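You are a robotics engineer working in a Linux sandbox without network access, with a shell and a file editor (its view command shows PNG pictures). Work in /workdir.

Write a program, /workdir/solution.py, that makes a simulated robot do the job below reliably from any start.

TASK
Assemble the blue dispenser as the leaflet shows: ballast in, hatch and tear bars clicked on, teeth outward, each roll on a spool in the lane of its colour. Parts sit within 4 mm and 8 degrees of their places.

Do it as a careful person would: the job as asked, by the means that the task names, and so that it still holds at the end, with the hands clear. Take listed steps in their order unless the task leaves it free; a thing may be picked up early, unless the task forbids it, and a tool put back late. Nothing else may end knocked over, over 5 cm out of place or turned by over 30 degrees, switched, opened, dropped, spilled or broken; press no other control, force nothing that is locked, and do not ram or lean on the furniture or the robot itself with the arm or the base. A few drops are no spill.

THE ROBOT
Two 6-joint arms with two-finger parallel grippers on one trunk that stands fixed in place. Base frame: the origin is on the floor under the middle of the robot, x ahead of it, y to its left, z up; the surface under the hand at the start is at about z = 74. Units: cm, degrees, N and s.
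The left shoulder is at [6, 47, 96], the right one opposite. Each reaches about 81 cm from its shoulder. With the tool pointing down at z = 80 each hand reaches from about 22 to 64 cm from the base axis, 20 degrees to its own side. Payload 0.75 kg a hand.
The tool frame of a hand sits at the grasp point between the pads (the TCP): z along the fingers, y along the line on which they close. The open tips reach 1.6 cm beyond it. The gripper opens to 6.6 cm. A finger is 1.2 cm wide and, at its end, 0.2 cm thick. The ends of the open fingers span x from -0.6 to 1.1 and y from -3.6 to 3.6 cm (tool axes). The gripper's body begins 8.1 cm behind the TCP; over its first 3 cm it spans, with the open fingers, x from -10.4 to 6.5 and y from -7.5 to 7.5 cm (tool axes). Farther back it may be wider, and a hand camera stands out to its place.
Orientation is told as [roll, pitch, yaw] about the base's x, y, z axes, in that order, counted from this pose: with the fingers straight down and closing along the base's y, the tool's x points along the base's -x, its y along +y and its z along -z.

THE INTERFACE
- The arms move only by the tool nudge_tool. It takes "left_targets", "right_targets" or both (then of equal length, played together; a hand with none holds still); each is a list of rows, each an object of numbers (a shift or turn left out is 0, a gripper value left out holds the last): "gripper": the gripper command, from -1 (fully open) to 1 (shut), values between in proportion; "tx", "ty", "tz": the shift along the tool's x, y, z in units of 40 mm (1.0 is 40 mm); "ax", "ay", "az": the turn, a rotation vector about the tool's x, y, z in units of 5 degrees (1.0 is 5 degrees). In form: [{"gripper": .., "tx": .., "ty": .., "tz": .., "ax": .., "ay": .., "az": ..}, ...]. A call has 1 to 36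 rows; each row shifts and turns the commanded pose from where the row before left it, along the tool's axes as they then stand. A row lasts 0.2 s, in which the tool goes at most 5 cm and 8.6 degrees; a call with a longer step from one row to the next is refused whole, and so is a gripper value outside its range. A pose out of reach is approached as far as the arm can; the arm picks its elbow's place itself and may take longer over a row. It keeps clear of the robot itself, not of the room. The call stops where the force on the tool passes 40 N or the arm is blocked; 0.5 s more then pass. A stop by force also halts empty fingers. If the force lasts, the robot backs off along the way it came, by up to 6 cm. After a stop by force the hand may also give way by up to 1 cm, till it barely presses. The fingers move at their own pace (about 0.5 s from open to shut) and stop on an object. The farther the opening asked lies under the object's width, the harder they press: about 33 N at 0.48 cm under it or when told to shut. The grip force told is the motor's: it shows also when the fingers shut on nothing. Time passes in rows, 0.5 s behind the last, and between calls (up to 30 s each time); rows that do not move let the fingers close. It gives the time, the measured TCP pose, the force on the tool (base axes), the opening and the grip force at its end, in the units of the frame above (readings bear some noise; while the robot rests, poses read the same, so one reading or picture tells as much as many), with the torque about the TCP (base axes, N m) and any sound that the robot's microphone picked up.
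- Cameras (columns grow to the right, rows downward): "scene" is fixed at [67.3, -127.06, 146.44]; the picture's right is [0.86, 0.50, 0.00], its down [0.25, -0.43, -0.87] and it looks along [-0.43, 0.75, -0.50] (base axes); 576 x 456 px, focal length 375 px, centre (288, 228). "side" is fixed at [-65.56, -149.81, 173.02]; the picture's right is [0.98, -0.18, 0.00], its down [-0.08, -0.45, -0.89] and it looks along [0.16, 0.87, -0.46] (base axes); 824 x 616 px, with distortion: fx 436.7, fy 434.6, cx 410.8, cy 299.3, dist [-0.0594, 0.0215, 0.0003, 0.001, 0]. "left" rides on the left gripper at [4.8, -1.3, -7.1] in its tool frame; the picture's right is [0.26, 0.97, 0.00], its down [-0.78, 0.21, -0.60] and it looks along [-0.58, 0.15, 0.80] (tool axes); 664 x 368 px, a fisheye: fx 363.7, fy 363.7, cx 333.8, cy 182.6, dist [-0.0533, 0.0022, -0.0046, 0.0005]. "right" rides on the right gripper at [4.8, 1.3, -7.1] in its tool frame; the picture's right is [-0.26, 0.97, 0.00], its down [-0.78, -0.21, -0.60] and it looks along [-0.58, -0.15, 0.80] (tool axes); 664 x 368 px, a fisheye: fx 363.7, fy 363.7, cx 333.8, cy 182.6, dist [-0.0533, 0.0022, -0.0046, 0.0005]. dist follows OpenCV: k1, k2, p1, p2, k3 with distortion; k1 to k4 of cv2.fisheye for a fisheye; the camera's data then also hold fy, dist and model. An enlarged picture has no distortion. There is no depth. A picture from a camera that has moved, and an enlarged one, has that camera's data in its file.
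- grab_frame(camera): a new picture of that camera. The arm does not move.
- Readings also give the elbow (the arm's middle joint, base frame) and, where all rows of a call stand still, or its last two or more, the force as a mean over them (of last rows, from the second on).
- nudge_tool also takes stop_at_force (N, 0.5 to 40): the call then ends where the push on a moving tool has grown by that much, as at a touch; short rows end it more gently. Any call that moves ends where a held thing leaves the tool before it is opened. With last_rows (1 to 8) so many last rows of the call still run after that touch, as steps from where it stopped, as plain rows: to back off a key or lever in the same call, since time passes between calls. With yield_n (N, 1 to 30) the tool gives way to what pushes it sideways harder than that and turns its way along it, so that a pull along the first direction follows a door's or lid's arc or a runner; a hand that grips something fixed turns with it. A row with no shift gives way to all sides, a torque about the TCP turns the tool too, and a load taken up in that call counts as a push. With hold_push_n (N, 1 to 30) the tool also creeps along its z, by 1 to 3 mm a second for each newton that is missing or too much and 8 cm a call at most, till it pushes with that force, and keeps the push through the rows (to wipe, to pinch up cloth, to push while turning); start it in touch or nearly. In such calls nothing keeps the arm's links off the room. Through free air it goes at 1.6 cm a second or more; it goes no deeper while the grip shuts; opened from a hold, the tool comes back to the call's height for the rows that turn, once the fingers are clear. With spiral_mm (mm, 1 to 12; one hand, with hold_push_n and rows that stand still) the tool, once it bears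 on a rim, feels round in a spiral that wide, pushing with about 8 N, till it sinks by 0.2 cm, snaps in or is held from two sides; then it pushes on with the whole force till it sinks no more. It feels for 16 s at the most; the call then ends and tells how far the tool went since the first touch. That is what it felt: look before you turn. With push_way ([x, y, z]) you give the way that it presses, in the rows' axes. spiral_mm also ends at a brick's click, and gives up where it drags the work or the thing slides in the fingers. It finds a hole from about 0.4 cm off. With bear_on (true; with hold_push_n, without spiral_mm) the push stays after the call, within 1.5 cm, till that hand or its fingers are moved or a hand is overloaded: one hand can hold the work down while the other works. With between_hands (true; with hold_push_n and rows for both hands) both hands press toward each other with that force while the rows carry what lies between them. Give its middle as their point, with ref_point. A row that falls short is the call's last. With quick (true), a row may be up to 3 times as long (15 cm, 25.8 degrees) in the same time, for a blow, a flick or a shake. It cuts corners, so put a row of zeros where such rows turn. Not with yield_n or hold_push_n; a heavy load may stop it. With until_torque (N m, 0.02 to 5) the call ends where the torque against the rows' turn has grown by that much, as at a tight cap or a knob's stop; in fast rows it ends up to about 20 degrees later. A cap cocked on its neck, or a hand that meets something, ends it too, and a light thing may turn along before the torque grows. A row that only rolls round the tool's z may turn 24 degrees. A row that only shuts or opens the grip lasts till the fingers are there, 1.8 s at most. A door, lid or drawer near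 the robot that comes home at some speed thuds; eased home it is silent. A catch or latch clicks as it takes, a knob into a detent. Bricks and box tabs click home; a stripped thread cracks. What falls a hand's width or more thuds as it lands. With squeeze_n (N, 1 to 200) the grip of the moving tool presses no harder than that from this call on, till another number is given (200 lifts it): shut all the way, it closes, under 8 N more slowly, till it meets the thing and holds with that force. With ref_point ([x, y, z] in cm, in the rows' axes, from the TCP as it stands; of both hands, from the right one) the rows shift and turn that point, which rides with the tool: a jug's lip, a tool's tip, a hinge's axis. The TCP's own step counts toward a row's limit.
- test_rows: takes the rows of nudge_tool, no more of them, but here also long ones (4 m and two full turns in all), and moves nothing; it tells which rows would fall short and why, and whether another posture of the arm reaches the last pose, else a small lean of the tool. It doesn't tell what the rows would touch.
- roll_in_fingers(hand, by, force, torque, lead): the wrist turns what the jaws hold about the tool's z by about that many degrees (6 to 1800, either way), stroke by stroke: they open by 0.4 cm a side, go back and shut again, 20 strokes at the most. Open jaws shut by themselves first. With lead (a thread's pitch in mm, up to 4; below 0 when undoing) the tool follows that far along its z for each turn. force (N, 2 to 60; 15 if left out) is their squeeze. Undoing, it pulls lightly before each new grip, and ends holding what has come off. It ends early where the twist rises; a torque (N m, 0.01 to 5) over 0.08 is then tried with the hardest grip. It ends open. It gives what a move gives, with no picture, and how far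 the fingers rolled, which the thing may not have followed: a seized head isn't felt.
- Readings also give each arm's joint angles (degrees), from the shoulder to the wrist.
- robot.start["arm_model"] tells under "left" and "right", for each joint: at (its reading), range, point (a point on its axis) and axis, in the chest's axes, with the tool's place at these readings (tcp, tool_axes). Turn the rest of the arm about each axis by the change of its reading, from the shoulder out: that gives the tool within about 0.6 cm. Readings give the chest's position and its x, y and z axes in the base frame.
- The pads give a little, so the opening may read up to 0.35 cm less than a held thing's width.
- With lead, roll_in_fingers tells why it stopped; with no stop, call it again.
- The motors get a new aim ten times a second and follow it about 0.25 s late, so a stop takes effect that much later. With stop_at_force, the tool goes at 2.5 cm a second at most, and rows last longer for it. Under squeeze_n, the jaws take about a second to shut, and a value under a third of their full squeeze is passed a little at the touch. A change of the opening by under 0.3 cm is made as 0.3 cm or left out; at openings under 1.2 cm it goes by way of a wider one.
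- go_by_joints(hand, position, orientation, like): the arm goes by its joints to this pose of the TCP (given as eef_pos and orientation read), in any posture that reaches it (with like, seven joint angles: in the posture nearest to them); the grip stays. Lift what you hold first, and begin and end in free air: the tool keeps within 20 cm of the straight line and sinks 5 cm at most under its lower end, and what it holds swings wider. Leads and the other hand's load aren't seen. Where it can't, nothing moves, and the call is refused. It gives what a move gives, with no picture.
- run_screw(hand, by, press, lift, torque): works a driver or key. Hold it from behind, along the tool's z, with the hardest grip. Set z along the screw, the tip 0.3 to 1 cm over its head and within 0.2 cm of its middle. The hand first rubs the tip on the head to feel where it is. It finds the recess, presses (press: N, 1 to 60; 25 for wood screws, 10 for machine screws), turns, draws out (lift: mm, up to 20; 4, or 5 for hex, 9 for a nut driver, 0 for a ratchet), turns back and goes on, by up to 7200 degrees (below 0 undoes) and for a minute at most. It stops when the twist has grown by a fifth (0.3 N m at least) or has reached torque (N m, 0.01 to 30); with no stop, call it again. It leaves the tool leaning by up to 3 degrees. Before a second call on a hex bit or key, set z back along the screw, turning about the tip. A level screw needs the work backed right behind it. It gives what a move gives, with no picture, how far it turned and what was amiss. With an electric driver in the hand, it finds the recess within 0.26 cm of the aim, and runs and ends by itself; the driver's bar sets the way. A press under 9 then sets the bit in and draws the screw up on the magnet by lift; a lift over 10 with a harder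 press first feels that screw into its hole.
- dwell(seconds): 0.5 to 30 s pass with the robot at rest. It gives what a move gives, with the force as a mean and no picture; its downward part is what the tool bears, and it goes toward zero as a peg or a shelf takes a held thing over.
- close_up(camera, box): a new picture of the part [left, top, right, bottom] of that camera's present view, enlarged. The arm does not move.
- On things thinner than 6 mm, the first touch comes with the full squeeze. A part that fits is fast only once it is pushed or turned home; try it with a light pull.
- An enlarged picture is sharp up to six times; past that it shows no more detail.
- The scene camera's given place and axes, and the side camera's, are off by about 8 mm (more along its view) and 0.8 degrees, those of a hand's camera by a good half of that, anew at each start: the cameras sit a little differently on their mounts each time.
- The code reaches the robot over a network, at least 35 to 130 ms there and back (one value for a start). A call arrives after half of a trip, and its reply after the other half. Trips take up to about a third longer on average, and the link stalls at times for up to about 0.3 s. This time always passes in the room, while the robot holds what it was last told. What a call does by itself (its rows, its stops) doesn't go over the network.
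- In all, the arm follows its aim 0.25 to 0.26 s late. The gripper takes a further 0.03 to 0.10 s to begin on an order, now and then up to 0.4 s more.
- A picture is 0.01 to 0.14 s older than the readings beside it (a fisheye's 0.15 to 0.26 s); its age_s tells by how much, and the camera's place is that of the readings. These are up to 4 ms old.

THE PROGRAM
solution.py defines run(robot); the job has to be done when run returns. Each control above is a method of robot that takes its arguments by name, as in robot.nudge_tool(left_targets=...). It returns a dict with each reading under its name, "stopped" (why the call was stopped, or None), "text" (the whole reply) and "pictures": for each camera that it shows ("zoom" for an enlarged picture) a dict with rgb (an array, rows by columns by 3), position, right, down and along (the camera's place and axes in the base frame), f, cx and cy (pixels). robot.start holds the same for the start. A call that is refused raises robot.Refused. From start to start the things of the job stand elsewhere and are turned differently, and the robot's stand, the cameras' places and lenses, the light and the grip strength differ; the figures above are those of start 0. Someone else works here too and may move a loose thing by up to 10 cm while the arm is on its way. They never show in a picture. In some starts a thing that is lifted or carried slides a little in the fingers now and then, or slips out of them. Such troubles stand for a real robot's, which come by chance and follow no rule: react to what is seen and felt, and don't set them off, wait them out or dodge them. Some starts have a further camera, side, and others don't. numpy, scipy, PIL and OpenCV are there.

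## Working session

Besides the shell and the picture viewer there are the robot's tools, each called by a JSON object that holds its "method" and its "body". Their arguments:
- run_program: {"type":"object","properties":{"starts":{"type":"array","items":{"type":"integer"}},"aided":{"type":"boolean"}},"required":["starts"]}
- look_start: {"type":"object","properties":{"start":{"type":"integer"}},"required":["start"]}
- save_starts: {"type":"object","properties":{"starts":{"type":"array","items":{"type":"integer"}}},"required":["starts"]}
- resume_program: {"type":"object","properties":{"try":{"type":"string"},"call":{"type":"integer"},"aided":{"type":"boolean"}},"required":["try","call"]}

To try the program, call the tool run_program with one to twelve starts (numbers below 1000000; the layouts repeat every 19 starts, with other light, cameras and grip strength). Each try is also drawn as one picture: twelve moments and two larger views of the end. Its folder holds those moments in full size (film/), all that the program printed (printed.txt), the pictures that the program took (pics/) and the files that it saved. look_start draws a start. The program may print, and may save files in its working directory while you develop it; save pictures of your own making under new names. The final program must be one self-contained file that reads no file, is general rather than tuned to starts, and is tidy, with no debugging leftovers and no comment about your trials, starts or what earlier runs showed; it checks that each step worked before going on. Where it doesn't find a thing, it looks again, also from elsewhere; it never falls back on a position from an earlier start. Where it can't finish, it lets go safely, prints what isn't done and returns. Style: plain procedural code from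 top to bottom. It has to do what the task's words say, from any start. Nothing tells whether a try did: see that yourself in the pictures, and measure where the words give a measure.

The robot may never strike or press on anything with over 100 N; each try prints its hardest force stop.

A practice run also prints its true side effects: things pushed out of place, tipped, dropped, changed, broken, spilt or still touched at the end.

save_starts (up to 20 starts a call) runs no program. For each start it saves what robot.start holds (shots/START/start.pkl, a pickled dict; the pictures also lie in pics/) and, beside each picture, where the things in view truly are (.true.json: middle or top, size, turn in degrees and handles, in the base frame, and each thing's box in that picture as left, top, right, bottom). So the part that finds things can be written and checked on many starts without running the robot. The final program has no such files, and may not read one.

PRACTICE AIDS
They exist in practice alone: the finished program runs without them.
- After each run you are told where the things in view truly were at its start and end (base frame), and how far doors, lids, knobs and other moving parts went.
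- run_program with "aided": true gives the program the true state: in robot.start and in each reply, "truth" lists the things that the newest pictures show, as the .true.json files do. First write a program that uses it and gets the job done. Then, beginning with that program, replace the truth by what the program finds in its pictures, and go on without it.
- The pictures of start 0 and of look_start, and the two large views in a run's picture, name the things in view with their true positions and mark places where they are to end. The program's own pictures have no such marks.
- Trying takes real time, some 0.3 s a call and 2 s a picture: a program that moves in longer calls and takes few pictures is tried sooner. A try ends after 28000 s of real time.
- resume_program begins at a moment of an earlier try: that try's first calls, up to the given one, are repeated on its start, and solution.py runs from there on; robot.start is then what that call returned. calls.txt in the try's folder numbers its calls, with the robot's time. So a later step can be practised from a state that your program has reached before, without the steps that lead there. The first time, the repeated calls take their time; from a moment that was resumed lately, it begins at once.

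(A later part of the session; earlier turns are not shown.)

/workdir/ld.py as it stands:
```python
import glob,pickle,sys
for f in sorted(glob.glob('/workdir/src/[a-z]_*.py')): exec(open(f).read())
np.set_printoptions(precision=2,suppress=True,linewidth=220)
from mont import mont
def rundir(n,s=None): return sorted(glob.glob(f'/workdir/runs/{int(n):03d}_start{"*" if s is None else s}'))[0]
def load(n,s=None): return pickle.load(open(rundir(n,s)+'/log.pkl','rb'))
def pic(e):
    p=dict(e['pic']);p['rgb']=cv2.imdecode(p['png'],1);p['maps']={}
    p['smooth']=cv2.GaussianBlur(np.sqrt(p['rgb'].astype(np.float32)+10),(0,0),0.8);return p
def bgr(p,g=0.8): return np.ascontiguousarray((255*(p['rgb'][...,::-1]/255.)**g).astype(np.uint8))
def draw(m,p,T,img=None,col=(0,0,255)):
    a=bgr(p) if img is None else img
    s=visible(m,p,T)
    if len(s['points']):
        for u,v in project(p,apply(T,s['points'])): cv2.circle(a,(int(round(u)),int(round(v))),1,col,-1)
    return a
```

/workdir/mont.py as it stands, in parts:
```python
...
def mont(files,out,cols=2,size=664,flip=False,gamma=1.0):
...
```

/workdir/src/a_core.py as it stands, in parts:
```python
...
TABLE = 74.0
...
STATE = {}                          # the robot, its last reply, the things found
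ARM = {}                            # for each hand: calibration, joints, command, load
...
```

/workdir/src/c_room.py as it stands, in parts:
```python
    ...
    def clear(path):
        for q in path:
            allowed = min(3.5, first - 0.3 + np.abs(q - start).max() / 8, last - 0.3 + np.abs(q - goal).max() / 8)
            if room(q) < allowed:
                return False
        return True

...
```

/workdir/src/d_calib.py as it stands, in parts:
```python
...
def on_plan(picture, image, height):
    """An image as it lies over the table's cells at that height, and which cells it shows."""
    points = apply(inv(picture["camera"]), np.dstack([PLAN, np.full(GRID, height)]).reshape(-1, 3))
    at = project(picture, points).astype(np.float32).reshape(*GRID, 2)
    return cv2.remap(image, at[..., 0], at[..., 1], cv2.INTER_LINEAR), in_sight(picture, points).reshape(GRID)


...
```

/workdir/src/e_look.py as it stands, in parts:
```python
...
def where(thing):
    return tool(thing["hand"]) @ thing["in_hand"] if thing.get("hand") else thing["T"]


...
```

{"method": "run_program", "body": {"starts": [0,1,2,3,4,5,6,7,8,9], "aided": true}}

```text
start 0: the program ran to its end; ended at 144 s after 66 calls; force stops 0; side effects: none; picture: runs/019_start0/film.png
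truly, at the start (base frame, cm): blue dispenser body middle [48.7, 1.8, 78.6], turned -71.0 degrees; axle spool middle [38.3, 17.6, 76.7], turned 97.0 degrees; cream stay tape roll middle [70.6, -33.5, 75.5], turned 12.0 degrees; axle spool middle [50.8, 33.2, 76.2], turned -39.0 degrees; purple stay tape roll middle [65.6, 34.3, 75.5], turned -18.0 degrees; axle spool middle [58.1, 19.9, 76.7], turned 97.0 degrees; red stay tape roll middle [30.3, 27.9, 75.5], turned 93.0 degrees; iron ballast weight middle [56.1, -29.0, 75.0], turned 65.0 degrees; steel tear bar middle [37.4, -25.6, 74.5], turned 122.0 degrees; steel tear bar middle [41.0, -14.9, 74.5], turned 68.0 degrees; steel tear bar middle [55.4, -17.6, 74.5], turned 159.0 degrees; black ballast hatch middle [65.8, -18.3, 74.9], turned 50.0 degrees; spool board middle [48.2, 18.8, 74.6], turned -83.0 degrees
truly, at the end (base frame, cm): blue dispenser body middle [48.7, 1.8, 78.6], turned -71.0 degrees; axle spool middle [38.3, 17.6, 76.7], turned 97.0 degrees; cream stay tape roll middle [70.6, -33.5, 75.5], turned 12.0 degrees; axle spool middle [50.8, 33.2, 76.2], turned -39.0 degrees; purple stay tape roll middle [65.6, 34.3, 75.5], turned -18.0 degrees; axle spool middle [58.1, 19.9, 76.7], turned 97.0 degrees; red stay tape roll middle [30.3, 27.9, 75.5], turned 93.0 degrees; iron ballast weight middle [56.1, -29.0, 75.0], turned 65.0 degrees; steel tear bar middle [37.4, -25.6, 74.5], turned 122.0 degrees; steel tear bar middle [41.0, -14.9, 74.5], turned 68.0 degrees; steel tear bar middle [55.4, -17.6, 74.5], turned 159.0 degrees; black ballast hatch middle [65.8, -18.3, 74.9], turned 50.0 degrees; long partition middle [54.9, -60.2, 76.8], turned -82.0 degrees; short partition middle [59.3,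 -59.6, 76.8], turned -82.0 degrees; long partition middle [50.4, -60.9, 76.8], turned -82.0 degrees; short partition middle [63.8, -58.9, 76.8], turned -82.0 degrees
[ 49.47   0.7   74.13   0.     0.   -70.  ] 7.551496267318726
[ 49.61   1.48  74.13   0.     0.   -71.2 ] 15 87.65748882293701
[[-1.96, -0.61, 0.51, 3.9, -1.34, -1.15], [0.0, -0.0, 0.03, 0.37, 0.26, 0.0], [0.05, 0.0, 0.05, 0.4, 0.08, 0.0]]
[[1.51, -0.41, 0.25, -4.59, -2.94, -0.98], [0.0, 0.01, 0.02, 0.43, 0.17, 0.0], [0.08, 0.04, 0.01, -0.61, 0.22, 0.0]]
res [1.  0.9 1.5 2.6 1.  1.  1.8 0.9 2.5 3.1 1.1 2.3 3.  1.4 2.7]
survey 15 132.15322422981262
CHECKPOINT 66

start 1: the program ran to its end; ended at 139 s after 65 calls; force stops 0; side effects: none; picture: runs/019_start1/film.png
truly, at the start (base frame, cm): blue dispenser body middle [52.6, -4.6, 78.6], turned -119.0 degrees; axle spool middle [32.7, 3.2, 76.2], turned -172.0 degrees; cream stay tape roll middle [49.4, -38.4, 75.5], turned -5.0 degrees; axle spool middle [55.6, 23.0, 76.2], turned 55.0 degrees; purple stay tape roll middle [71.2, 22.4, 75.5], turned 4.0 degrees; axle spool middle [59.0, 11.5, 76.7], turned 80.0 degrees; red stay tape roll middle [37.2, 28.4, 75.5], turned 44.0 degrees; iron ballast weight middle [53.0, -23.8, 75.0], turned 34.0 degrees; steel tear bar middle [27.2, -10.5, 74.5], turned 9.0 degrees; steel tear bar middle [60.3, -34.3, 74.5], turned -85.0 degrees; steel tear bar middle [41.0, -20.8, 74.5], turned -143.0 degrees; black ballast hatch middle [31.0, -38.7, 74.9], turned -51.0 degrees; spool board middle [49.1, 13.2, 74.6], turned -100.0 degrees
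truly, at the end (base frame, cm): blue dispenser body middle [52.6, -4.6, 78.6], turned -119.0 degrees; axle spool middle [32.7, 3.2, 76.2], turned -172.0 degrees; cream stay tape roll middle [49.4, -38.4, 75.5], turned -5.0 degrees; axle spool middle [55.6, 23.0, 76.2], turned 55.0 degrees; purple stay tape roll middle [71.2, 22.4, 75.5], turned 4.0 degrees; axle spool middle [59.0, 11.5, 76.7], turned 80.0 degrees; red stay tape roll middle [37.2, 28.4, 75.5], turned 44.0 degrees; iron ballast weight middle [53.0, -23.8, 75.0], turned 34.0 degrees; steel tear bar middle [27.2, -10.5, 74.5], turned 9.0 degrees; steel tear bar middle [60.3, -34.3, 74.5], turned -85.0 degrees; steel tear bar middle [41.0, -20.8, 74.5], turned -143.0 degrees; black ballast hatch middle [31.0, -38.7, 74.9], turned -51.0 degrees; short partition middle [45.0, -65.6, 76.8], turned -100.0 degrees; short partition middle [40.5, -64.8, 76.8], turned -100.0 degrees; short partition middle [36.1, -64.0, 76.8], turned -100.0 degrees; bundle of white board middle [75.6, -53.2, 76.7], turned -103.0 degrees
[  51.58   -5.35   74.13   -0.     -0.   -119.3 ] 11.019760608673096
[  52.87   -4.31   74.13   -0.     -0.   -118.05] 15 123.21214509010315
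[[1.5, 0.23, -0.25, -2.81, -1.82, 0.21], [0.0, 0.01, -0.02, 0.34, 0.34, 0.0], [0.05, 0.0, 0.06, -0.11, 0.03, 0.0]]
[[-0.28, -0.1, 0.1, 1.48, -0.54, -0.67], [0.0, 0.0, 0.01, 0.34, 0.29, 0.0], [0.06, -0.02, 0.07, 0.2, -0.07, 0.0]]
res [1.3 0.8 1.7 1.4 1.4 0.9 1.3 1.  0.5 0.7 0.9 1.8 1.1 0.5 0.9]
survey 15 158.9744679927826
CHECKPOINT 65

start 2: the program ran to its end; ended at 147 s after 66 calls; force stops 0; side effects: none; picture: runs/019_start2/film.png
truly, at the start (base frame, cm): blue dispenser body middle [50.1, -2.2, 78.6], turned -97.0 degrees; axle spool middle [45.2, 15.3, 76.7], turned 89.0 degrees; cream stay tape roll middle [73.4, -35.3, 75.5], turned -127.0 degrees; axle spool middle [55.2, 15.0, 76.7], turned 89.0 degrees; purple stay tape roll middle [56.6, 27.5, 75.5], turned 81.0 degrees; axle spool middle [65.2, 14.8, 76.7], turned 89.0 degrees; red stay tape roll middle [40.2, 29.2, 75.5], turned 120.0 degrees; iron ballast weight middle [59.1, -20.6, 75.0], turned -99.0 degrees; steel tear bar middle [50.2, -18.9, 74.5], turned 128.0 degrees; steel tear bar middle [52.0, -31.3, 74.5], turned 127.0 degrees; steel tear bar middle [48.1, -43.7, 74.5], turned 169.0 degrees; black ballast hatch middle [41.0, -22.1, 74.9], turned 101.0 degrees; spool board middle [55.2, 15.0, 74.6], turned -91.0 degrees
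truly, at the end (base frame, cm): blue dispenser body middle [50.1, -2.2, 78.6], turned -97.0 degrees; axle spool middle [45.2, 15.3, 76.7], turned 89.0 degrees; cream stay tape roll middle [73.4, -35.3, 75.5], turned -127.0 degrees; axle spool middle [55.2, 15.0, 76.7], turned 89.0 degrees; purple stay tape roll middle [56.6, 27.5, 75.5], turned 81.0 degrees; axle spool middle [65.2, 14.8, 76.7], turned 89.0 degrees; red stay tape roll middle [40.2, 29.2, 75.5], turned 120.0 degrees; iron ballast weight middle [59.1, -20.6, 75.0], turned -99.0 degrees; steel tear bar middle [50.2, -18.9, 74.5], turned 128.0 degrees; steel tear bar middle [52.0, -31.3, 74.5], turned 127.0 degrees; steel tear bar middle [48.1, -43.7, 74.5], turned 169.0 degrees; black ballast hatch middle [41.0, -22.1, 74.9], turned 101.0 degrees; short partition middle [52.9, -64.1, 76.8], turned -91.0 degrees; short partition middle [57.4, -64.1, 76.8], turned -91.0 degrees; long partition middle [48.4, -64.0, 76.8], turned -91.0 degrees; short partition middle [61.9, -64.1, 76.8], turned -91.0 degrees
[ 50.04  -1.34  74.13  -0.    -0.   -99.07] 8.697858572006226
[ 50.12  -2.94  74.13  -0.    -0.   -98.21] 15 93.2722282409668
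[[-1.01, 0.18, -0.13, 0.11, 2.3, -1.87], [0.0, 0.0, -0.03, 0.27, 0.27, 0.0], [0.06, 0.03, 0.04, -0.18, -0.09, 0.0]]
[[-2.76, 0.35, -0.3, 4.44, -3.02, -1.47], [0.0, 0.02, -0.05, 0.47, 0.23, 0.0], [0.06, -0.03, 0.1, 0.05, 0.14, 0.0]]
res [1.4 0.6 1.5 2.  1.1 1.1 1.3 0.8 1.4 0.8 0.9 1.1 2.2 0.9 0.7]
survey 15 137.48025798797607
CHECKPOINT 66

start 3: the program ran to its end; ended at 131 s after 65 calls; force stops 0; side effects: none; picture: runs/019_start3/film.png
truly, at the start (base frame, cm): blue dispenser body middle [47.0, -9.1, 78.6], turned -78.0 degrees; axle spool middle [36.9, 5.8, 76.7], turned 101.0 degrees; cream stay tape roll middle [51.2, -31.1, 75.5], turned -36.0 degrees; axle spool middle [46.8, 7.7, 76.7], turned 101.0 degrees; purple stay tape roll middle [55.9, 21.9, 75.5], turned 83.0 degrees; axle spool middle [56.6, 9.5, 76.7], turned 101.0 degrees; red stay tape roll middle [31.2, 18.3, 75.5], turned 97.0 degrees; iron ballast weight middle [31.6, -11.7, 75.0], turned 83.0 degrees; steel tear bar middle [40.0, -34.3, 74.5], turned -16.0 degrees; steel tear bar middle [62.9, -24.5, 74.5], turned 172.0 degrees; steel tear bar middle [33.9, -28.5, 74.5], turned -79.0 degrees; black ballast hatch middle [61.1, -49.5, 74.9], turned 165.0 degrees; spool board middle [46.8, 7.7, 74.6], turned -79.0 degrees
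truly, at the end (base frame, cm): blue dispenser body middle [47.0, -9.1, 78.6], turned -78.0 degrees; axle spool middle [36.9, 5.8, 76.7], turned 101.0 degrees; cream stay tape roll middle [51.2, -31.1, 75.5], turned -36.0 degrees; axle spool middle [46.8, 7.7, 76.7], turned 101.0 degrees; purple stay tape roll middle [55.9, 21.9, 75.5], turned 83.0 degrees; axle spool middle [56.6, 9.5, 76.7], turned 101.0 degrees; red stay tape roll middle [31.2, 18.3, 75.5], turned 97.0 degrees; iron ballast weight middle [31.6, -11.7, 75.0], turned 83.0 degrees; steel tear bar middle [40.0, -34.3, 74.5], turned -16.0 degrees; steel tear bar middle [62.9, -24.5, 74.5], turned 172.0 degrees; steel tear bar middle [33.9, -28.5, 74.5], turned -79.0 degrees; black ballast hatch middle [61.1, -49.5, 74.9], turned 165.0 degrees; short partition middle [57.7, -69.2, 76.8], turned -81.0 degrees; long partition middle [53.3, -70.0, 76.8], turned -81.0 degrees; short partition middle [62.1, -68.5, 76.8], turned -81.0 degrees; long partition middle [48.8, -70.7, 76.8], turned -81.0 degrees
[ 47.6   -9.42  74.13   0.     0.   -77.61] 7.30954384803772
[ 47.56  -9.44  74.13   0.     0.   -78.68] 15 115.9736123085022
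[[-1.48, -0.09, -0.01, 2.26, -0.03, -0.89], [0.0, 0.0, -0.02, 0.44, 0.32, 0.0], [0.03, -0.0, 0.08, 0.21, -0.15, 0.0]]
[[0.55, -0.14, 0.14, -2.37, -2.64, 5.17], [0.0, 0.01, 0.01, 0.23, 0.26, 0.0], [0.04, 0.0, 0.05, -0.13, -0.08, 0.0]]
res [1.5 0.8 0.5 0.4 0.7 1.9 0.7 1.  0.9 1.3 1.1 1.  0.6 1.3 0.9]
survey 15 151.49983501434326
CHECKPOINT 65

start 4: the program ran to its end; ended at 145 s after 67 calls; force stops 0; side effects: none; picture: runs/019_start4/film.png
truly, at the start (base frame, cm): blue dispenser body middle [50.7, -0.3, 78.6], turned -99.0 degrees; axle spool middle [43.5, 17.7, 76.7], turned 80.0 degrees; cream stay tape roll middle [52.8, -31.3, 75.5], turned -24.0 degrees; axle spool middle [34.3, 9.2, 76.2], turned -98.0 degrees; purple stay tape roll middle [62.9, 26.4, 75.5], turned 176.0 degrees; axle spool middle [63.3, 14.4, 76.7], turned 80.0 degrees; red stay tape roll middle [40.7, 31.1, 75.5], turned -6.0 degrees; iron ballast weight middle [37.2, -29.5, 75.0], turned 133.0 degrees; steel tear bar middle [37.3, -18.9, 74.5], turned 110.0 degrees; steel tear bar middle [30.6, -17.7, 74.5], turned 82.0 degrees; steel tear bar middle [38.1, -12.2, 74.5], turned -110.0 degrees; black ballast hatch middle [65.5, -9.6, 74.9], turned 79.0 degrees; spool board middle [53.4, 16.1, 74.6], turned -100.0 degrees
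truly, at the end (base frame, cm): blue dispenser body middle [50.7, -0.3, 78.6], turned -99.0 degrees; axle spool middle [43.5, 17.7, 76.7], turned 80.0 degrees; cream stay tape roll middle [52.8, -31.3, 75.5], turned -24.0 degrees; axle spool middle [34.3, 9.2, 76.2], turned -98.0 degrees; purple stay tape roll middle [62.9, 26.4, 75.5], turned 176.0 degrees; axle spool middle [63.3, 14.4, 76.7], turned 80.0 degrees; red stay tape roll middle [40.7, 31.1, 75.5], turned -6.0 degrees; iron ballast weight middle [37.2, -29.5, 75.0], turned 133.0 degrees; steel tear bar middle [37.3, -18.9, 74.5], turned 110.0 degrees; steel tear bar middle [38.1, -12.2, 74.5], turned -110.0 degrees; black ballast hatch middle [65.5, -9.6, 74.9], turned 79.0 degrees; short partition middle [47.7, -63.4, 76.8], turned -101.0 degrees; short partition middle [43.3, -62.6, 76.8], turned -101.0 degrees; short partition middle [38.9, -61.7, 76.8], turned -101.0 degrees; long partition middle [34.5, -60.9, 76.8], turned -101.0 degrees; slotted partition stand middle [38.9, -61.7, 75.0], turned -101.0 degrees
[ 51.55  -0.66  74.13  -0.    -0.   -97.46] 11.129369735717773
[ 50.75  -0.29  74.13  -0.    -0.   -99.27] 15 125.4754319190979
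[[-1.08, -0.18, -0.14, 2.72, 0.57, 0.86], [0.0, 0.0, 0.0, 0.36, 0.29, 0.0], [0.06, -0.0, 0.05, -0.13, 0.03, 0.0]]
[[-0.09, -0.06, 0.07, 0.25, -0.48, -1.05], [0.0, 0.01, -0.01, 0.32, 0.27, 0.0], [0.05, -0.02, 0.09, -0.03, 0.06, 0.0]]
res [1.4 1.7 0.9 1.  0.7 0.8 0.7 0.9 0.2 1.9 1.1 1.2 1.8 0.5 0.8]
survey 15 163.74372601509094
CHECKPOINT 67

start 5: the program ran to its end; ended at 158 s after 69 calls; force stops 0; side effects: none; picture: runs/019_start5/film.png
truly, at the start (base frame, cm): blue dispenser body middle [52.4, -20.2, 78.6], turned 104.0 degrees; axle spool middle [36.9, -4.2, 76.7], turned 95.0 degrees; cream stay tape roll middle [70.8, -42.8, 75.5], turned -68.0 degrees; axle spool middle [46.9, -3.3, 76.7], turned 95.0 degrees; purple stay tape roll middle [55.6, 11.2, 75.5], turned 8.0 degrees; axle spool middle [56.9, -2.5, 76.7], turned 95.0 degrees; red stay tape roll middle [33.4, 7.8, 75.5], turned 179.0 degrees; iron ballast weight middle [68.1, -60.6, 75.0], turned -19.0 degrees; steel tear bar middle [60.3, -40.8, 74.5], turned -45.0 degrees; steel tear bar middle [68.6, -31.1, 74.5], turned -69.0 degrees; steel tear bar middle [54.6, -36.4, 74.5], turned -172.0 degrees; black ballast hatch middle [51.7, -55.1, 74.9], turned -10.0 degrees; spool board middle [46.9, -3.3, 74.6], turned -85.0 degrees
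truly, at the end (base frame, cm): blue dispenser body middle [52.4, -20.2, 78.6], turned 104.0 degrees; axle spool middle [36.9, -4.2, 76.7], turned 95.0 degrees; cream stay tape roll middle [70.8, -42.8, 75.5], turned -68.0 degrees; axle spool middle [46.9, -3.3, 76.7], turned 95.0 degrees; purple stay tape roll middle [55.6, 11.2, 75.5], turned 8.0 degrees; axle spool middle [56.9, -2.5, 76.7], turned 95.0 degrees; red stay tape roll middle [33.4, 7.8, 75.5], turned 179.0 degrees; iron ballast weight middle [68.1, -60.6, 75.0], turned -19.0 degrees; steel tear bar middle [60.3, -40.8, 74.5], turned -45.0 degrees; steel tear bar middle [68.6, -31.1, 74.5], turned -69.0 degrees; steel tear bar middle [54.6, -36.4, 74.5], turned -172.0 degrees; black ballast hatch middle [51.7, -55.1, 74.9], turned -10.0 degrees; short partition middle [54.2, -81.3, 76.8], turned -85.0 degrees; short partition middle [58.7, -80.9, 76.8], turned -85.0 degrees; long partition middle [49.8, -81.7, 76.8], turned -85.0 degrees; short partition middle [63.2, -80.5, 76.8], turned -85.0 degrees
[ 50.05 -19.12  74.13   0.     0.    98.15] 25.076408863067627
[ 52.5  -20.7   74.13   0.     0.   103.5 ] 15 153.79362893104553
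[[2.36, 0.43, -0.21, -7.03, -0.23, -2.16], [0.0, -0.0, -0.02, 0.5, 0.21, 0.0], [0.03, 0.07, 0.1, -0.12, -0.17, 0.0]]
[[-0.72, -0.06, -0.16, 0.39, -2.28, -6.2], [0.0, 0.01, -0.02, 0.28, 0.12, 0.0], [0.08, -0.03, 0.04, 0.1, 0.11, 0.0]]
res [1.9 2.6 1.4 1.6 0.8 1.  0.8 0.8 1.7 2.5 0.8 2.7 0.7 1.8 1.4]
survey 15 191.51051259040833
CHECKPOINT 69

start 6: the program ran to its end; ended at 155 s after 66 calls; force stops 0; side effects: none; picture: runs/019_start6/film.png
truly, at the start (base frame, cm): blue dispenser body middle [56.8, -13.8, 78.6], turned -66.0 degrees; axle spool middle [38.1, 5.2, 76.7], turned 98.0 degrees; cream stay tape roll middle [73.5, -39.4, 75.5], turned 164.0 degrees; axle spool middle [48.0, 6.6, 76.7], turned 98.0 degrees; purple stay tape roll middle [46.0, 19.0, 75.5], turned 11.0 degrees; axle spool middle [58.4, 24.5, 76.2], turned -21.0 degrees; red stay tape roll middle [32.4, 17.1, 75.5], turned -157.0 degrees; iron ballast weight middle [40.9, -29.7, 75.0], turned 47.0 degrees; steel tear bar middle [52.6, -40.9, 74.5], turned -131.0 degrees; steel tear bar middle [39.8, -12.9, 74.5], turned 47.0 degrees; steel tear bar middle [56.7, -49.4, 74.5], turned 131.0 degrees; black ballast hatch middle [59.2, -29.8, 74.9], turned 4.0 degrees; spool board middle [48.0, 6.6, 74.6], turned -82.0 degrees
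truly, at the end (base frame, cm): blue dispenser body middle [56.8, -13.8, 78.6], turned -66.0 degrees; axle spool middle [38.1, 5.2, 76.7], turned 98.0 degrees; cream stay tape roll middle [73.5, -39.4, 75.5], turned 164.0 degrees; axle spool middle [48.0, 6.6, 76.7], turned 98.0 degrees; purple stay tape roll middle [46.0, 19.0, 75.5], turned 11.0 degrees; axle spool middle [58.4, 24.5, 76.2], turned -21.0 degrees; red stay tape roll middle [32.4, 17.1, 75.5], turned -157.0 degrees; iron ballast weight middle [40.9, -29.7, 75.0], turned 47.0 degrees; steel tear bar middle [52.6, -40.9, 74.5], turned -131.0 degrees; steel tear bar middle [39.8, -12.9, 74.5], turned 47.0 degrees; steel tear bar middle [56.7, -49.4, 74.5], turned 131.0 degrees; black ballast hatch middle [59.2, -29.8, 74.9], turned 4.0 degrees; long partition middle [58.0, -74.5, 76.8], turned -77.0 degrees; long partition middle [62.4, -73.4, 76.8], turned -77.0 degrees; short partition middle [66.7, -72.4, 76.8], turned -77.0 degrees; short partition middle [71.1, -71.3, 76.8], turned -77.0 degrees
[ 55.49 -14.47  74.13   0.     0.   -69.73] 11.228384017944336
[ 57.   -13.76  74.13   0.     0.   -65.28] 15 125.19832634925842
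[[0.79, 0.16, -0.13, -1.71, -0.76, -3.81], [0.0, 0.0, -0.02, 0.29, 0.26, 0.0], [0.06, 0.0, 0.09, -0.17, 0.06, 0.0]]
[[0.5, -0.12, -0.22, -1.03, 0.26, -1.21], [0.0, 0.01, 0.01, 0.27, 0.23, 0.0], [0.05, -0.04, 0.09, 0.05, 0.26, 0.0]]
res [0.9 1.  1.  0.7 0.4 0.4 0.4 0.4 0.8 0.9 0.4 0.7 1.1 0.5 1. ]
survey 15 162.4237790107727
CHECKPOINT 66

start 7: the program ran to its end; ended at 145 s after 66 calls; force stops 0; side effects: none; picture: runs/019_start7/film.png
truly, at the start (base frame, cm): blue dispenser body middle [53.1, 4.9, 78.6], turned -88.0 degrees; axle spool middle [34.7, -3.5, 76.2], turned -179.0 degrees; cream stay tape roll middle [62.8, -37.0, 75.5], turned -34.0 degrees; axle spool middle [41.9, 20.3, 76.7], turned 98.0 degrees; purple stay tape roll middle [56.8, 33.8, 75.5], turned -177.0 degrees; axle spool middle [51.8, 21.6, 76.7], turned 98.0 degrees; red stay tape roll middle [37.7, 34.3, 75.5], turned -28.0 degrees; iron ballast weight middle [44.5, -20.4, 75.0], turned 99.0 degrees; steel tear bar middle [53.9, -10.8, 74.5], turned 103.0 degrees; steel tear bar middle [48.0, -8.8, 74.5], turned -142.0 degrees; steel tear bar middle [31.6, -15.2, 74.5], turned 72.0 degrees; black ballast hatch middle [55.9, -18.4, 74.9], turned -149.0 degrees; spool board middle [41.9, 20.3, 74.6], turned -82.0 degrees
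truly, at the end (base frame, cm): blue dispenser body middle [53.1, 4.9, 78.6], turned -88.0 degrees; axle spool middle [34.7, -3.5, 76.2], turned -179.0 degrees; cream stay tape roll middle [62.8, -37.0, 75.5], turned -34.0 degrees; axle spool middle [41.9, 20.3, 76.7], turned 98.0 degrees; purple stay tape roll middle [56.8, 33.8, 75.5], turned -177.0 degrees; axle spool middle [51.8, 21.6, 76.7], turned 98.0 degrees; red stay tape roll middle [37.7, 34.3, 75.5], turned -28.0 degrees; iron ballast weight middle [44.5, -20.4, 75.0], turned 99.0 degrees; steel tear bar middle [53.9, -10.8, 74.5], turned 103.0 degrees; steel tear bar middle [48.0, -8.8, 74.5], turned -142.0 degrees; steel tear bar middle [31.6, -15.2, 74.5], turned 72.0 degrees; black ballast hatch middle [55.9, -18.4, 74.9], turned -149.0 degrees; spool board middle [41.9, 20.3, 74.6], turned -82.0 degrees; short partition middle [53.8, -58.3, 76.8], turned -88.0 degrees; short partition middle [49.3, -58.4, 76.8], turned -88.0 degrees; short partition middle [58.3, -58.2, 76.8], turned -88.0 degrees
[ 53.37   4.72  74.13   0.     0.   -86.64] 6.952559947967529
[ 53.28   4.96  74.13   0.     0.   -88.2 ] 15 116.32151913642883
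[[0.17, 0.18, -0.26, -0.37, -0.41, 2.18], [0.0, 0.01, -0.0, 0.28, 0.34, 0.0], [0.05, 0.01, 0.05, 0.21, 0.16, 0.0]]
[[0.69, -0.17, 0.04, -1.3, 0.24, -0.43], [0.0, 0.01, 0.01, 0.28, 0.34, 0.0], [0.04, -0.02, 0.14, 0.24, -0.04, 0.0]]
res [0.6 0.5 1.  1.4 0.5 0.9 0.6 0.3 0.6 0.4 0.4 1.2 1.3 0.7 0.5]
survey 15 151.50868010520935
CHECKPOINT 66

start 8: the program ran to its end; ended at 154 s after 77 calls; force stops 0; side effects: none; picture: runs/019_start8/film.png
truly, at the start (base frame, cm): blue dispenser body middle [38.7, -7.8, 78.6], turned -100.0 degrees; axle spool middle [35.1, 11.9, 76.7], turned 73.0 degrees; cream stay tape roll middle [50.8, -47.5, 75.5], turned -94.0 degrees; axle spool middle [44.7, 9.0, 76.7], turned 73.0 degrees; purple stay tape roll middle [70.2, 19.6, 75.5], turned 145.0 degrees; axle spool middle [54.2, 6.0, 76.7], turned 73.0 degrees; red stay tape roll middle [43.1, 23.8, 75.5], turned 127.0 degrees; iron ballast weight middle [50.1, -31.1, 75.0], turned 23.0 degrees; steel tear bar middle [52.6, -16.1, 74.5], turned 93.0 degrees; steel tear bar middle [39.7, -41.7, 74.5], turned 85.0 degrees; steel tear bar middle [36.3, -25.0, 74.5], turned -138.0 degrees; black ballast hatch middle [32.7, -37.3, 74.9], turned -98.0 degrees; spool board middle [44.7, 9.0, 74.6], turned -107.0 degrees; dispenser leaflet middle [70.8, -14.4, 87.3], turned -101.0 degrees
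truly, at the end (base frame, cm): blue dispenser body middle [38.7, -7.8, 78.6], turned -100.0 degrees; axle spool middle [35.1, 11.9, 76.7], turned 73.0 degrees; cream stay tape roll middle [50.8, -47.5, 75.5], turned -94.0 degrees; axle spool middle [44.7, 9.0, 76.7], turned 73.0 degrees; purple stay tape roll middle [70.2, 19.6, 75.5], turned 145.0 degrees; axle spool middle [54.2, 6.0, 76.7], turned 73.0 degrees; red stay tape roll middle [43.1, 23.8, 75.5], turned 127.0 degrees; iron ballast weight middle [50.1, -31.1, 75.0], turned 23.0 degrees; steel tear bar middle [52.6, -16.1, 74.5], turned 93.0 degrees; steel tear bar middle [39.7, -41.7, 74.5], turned 85.0 degrees; steel tear bar middle [36.3, -25.0, 74.5], turned -138.0 degrees; black ballast hatch middle [32.7, -37.3, 74.9], turned -98.0 degrees; bundle of white board middle [72.5, -57.0, 76.7], turned -104.0 degrees; short partition middle [41.6, -68.6, 76.8], turned -101.0 degrees; short partition middle [37.2, -67.7, 76.8], turned -101.0 degrees; short partition middle [32.8, -66.8, 76.8], turned -101.0 degrees
[ 38.08  -7.18  74.13  -0.    -0.   -96.45] 38.50953912734985
[ 38.95  -8.    74.13  -0.    -0.   -99.83] 15 140.97728490829468
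[[0.78, 0.13, -0.04, -2.59, -0.58, 4.26], [0.0, 0.0, -0.01, 0.46, 0.29, 0.0], [0.03, 0.0, 0.06, -0.15, -0.18, 0.0]]
[[0.38, -0.09, 0.05, -1.38, -1.32, 0.21], [0.0, 0.01, -0.0, 0.08, 0.34, 0.0], [0.06, -0.05, 0.03, 0.01, -0.15, 0.0]]
res [1.9 0.7 1.2 0.6 1.2 0.7 0.7 0.6 0.8 1.  1.  0.8 1.  0.5 0.3]
survey 15 177.62048625946045
CHECKPOINT 77

start 9: the program ran to its end; ended at 126 s after 65 calls; force stops 0; side effects: none; picture: runs/019_start9/film.png
truly, at the start (base frame, cm): blue dispenser body middle [42.9, -0.1, 78.6], turned -83.0 degrees; axle spool middle [28.9, 14.5, 76.7], turned 93.0 degrees; cream stay tape roll middle [51.9, -40.3, 75.5], turned 179.0 degrees; axle spool middle [38.9, 15.1, 76.7], turned 93.0 degrees; purple stay tape roll middle [55.8, 32.3, 75.5], turned 149.0 degrees; axle spool middle [48.9, 15.7, 76.7], turned 93.0 degrees; red stay tape roll middle [29.7, 26.0, 75.5], turned -84.0 degrees; iron ballast weight middle [34.5, -32.2, 75.0], turned -164.0 degrees; steel tear bar middle [60.6, -16.8, 74.5], turned 140.0 degrees; steel tear bar middle [59.7, -7.8, 74.5], turned -27.0 degrees; steel tear bar middle [41.8, -23.7, 74.5], turned 71.0 degrees; black ballast hatch middle [48.6, -19.7, 74.9], turned 105.0 degrees; spool board middle [38.9, 15.1, 74.6], turned -87.0 degrees
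truly, at the end (base frame, cm): blue dispenser body middle [42.9, -0.1, 78.6], turned -83.0 degrees; axle spool middle [28.9, 14.5, 76.7], turned 93.0 degrees; cream stay tape roll middle [51.9, -40.3, 75.5], turned 179.0 degrees; axle spool middle [38.9, 15.1, 76.7], turned 93.0 degrees; purple stay tape roll middle [55.8, 32.3, 75.5], turned 149.0 degrees; axle spool middle [48.9, 15.7, 76.7], turned 93.0 degrees; red stay tape roll middle [29.7, 26.0, 75.5], turned -84.0 degrees; iron ballast weight middle [34.5, -32.2, 75.0], turned -164.0 degrees; steel tear bar middle [60.6, -16.8, 74.5], turned 140.0 degrees; steel tear bar middle [59.7, -7.8, 74.5], turned -27.0 degrees; steel tear bar middle [41.8, -23.7, 74.5], turned 71.0 degrees; black ballast hatch middle [48.6, -19.7, 74.9], turned 105.0 degrees; short partition middle [55.7, -61.2, 76.8], turned -84.0 degrees; short partition middle [51.3, -61.7, 76.8], turned -84.0 degrees; short partition middle [60.2, -60.7, 76.8], turned -84.0 degrees; long partition middle [46.8, -62.2, 76.8], turned -84.0 degrees
[ 43.25  -0.7   74.13   0.     0.   -79.48] 10.631687879562378
[ 43.27  -0.13  74.13   0.     0.   -82.66] 15 109.49544191360474
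[[0.5, -0.15, 0.05, -1.07, -1.55, 4.08], [0.0, 0.01, 0.03, 0.51, 0.3, 0.0], [0.04, -0.02, 0.08, 0.19, -0.21, 0.0]]
[[1.15, -0.22, 0.03, -2.39, -0.03, 1.02], [0.0, 0.01, -0.01, 0.46, 0.27, 0.0], [0.06, -0.03, 0.06, -0.17, -0.05, 0.0]]
res [0.7 0.8 0.6 0.3 1.3 0.9 0.8 1.2 0.8 1.4 1.5 0.5 1.  1.1 0.8]
survey 15 146.9625642299652
CHECKPOINT 65
```

```bash
cd /workdir && cat > ts.py <<'EOF'
exec(open('ld.py').read())
import time,lay
def setup_run(run,s,cp=None):
    L=load(run,s)
    f=sorted(glob.glob(rundir(run,s)+'/cp_*.pkl'))[0] if cp is None else rundir(run,s)+'/cp_%04d.pkl'%cp
    arm,state,n=pickle.load(open(f,'rb'));ARM.update(arm);STATE.clear();STATE.update(state)
    return L
def ortho(P,z=TABLE,tr=lambda p:p['rgb']):
    st=np.array([np.where(s[...,None],r,np.nan) for r,s in (on_plan(p,tr(p).astype(np.float32),z) for p in P)])
    return np.nan_to_num(np.nanmedian(st,0)),(~np.isnan(st[...,0])).sum(0)
def viewgrid(a): return np.ascontiguousarray(a[20:200,20:310][::-1,::-1])
if __name__=='__main__':
  ims=[]
  for s in range(10):
    L=setup_run(19,s);P=[pic(e) for e in L if e['kind']=='pic' and e['tag']=='survey']
    o,n=ortho(P);ims.append(viewgrid(o[...,::-1]).astype(np.uint8))
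    if s<2: ims.append(viewgrid(cv2.applyColorMap((n*40).clip(0,255).astype(np.uint8),cv2.COLORMAP_JET)))
  mont(ims,'v/a.png',3,620)
EOF
python3 ts.py 2>/dev/null
```

```text
(no output)
```

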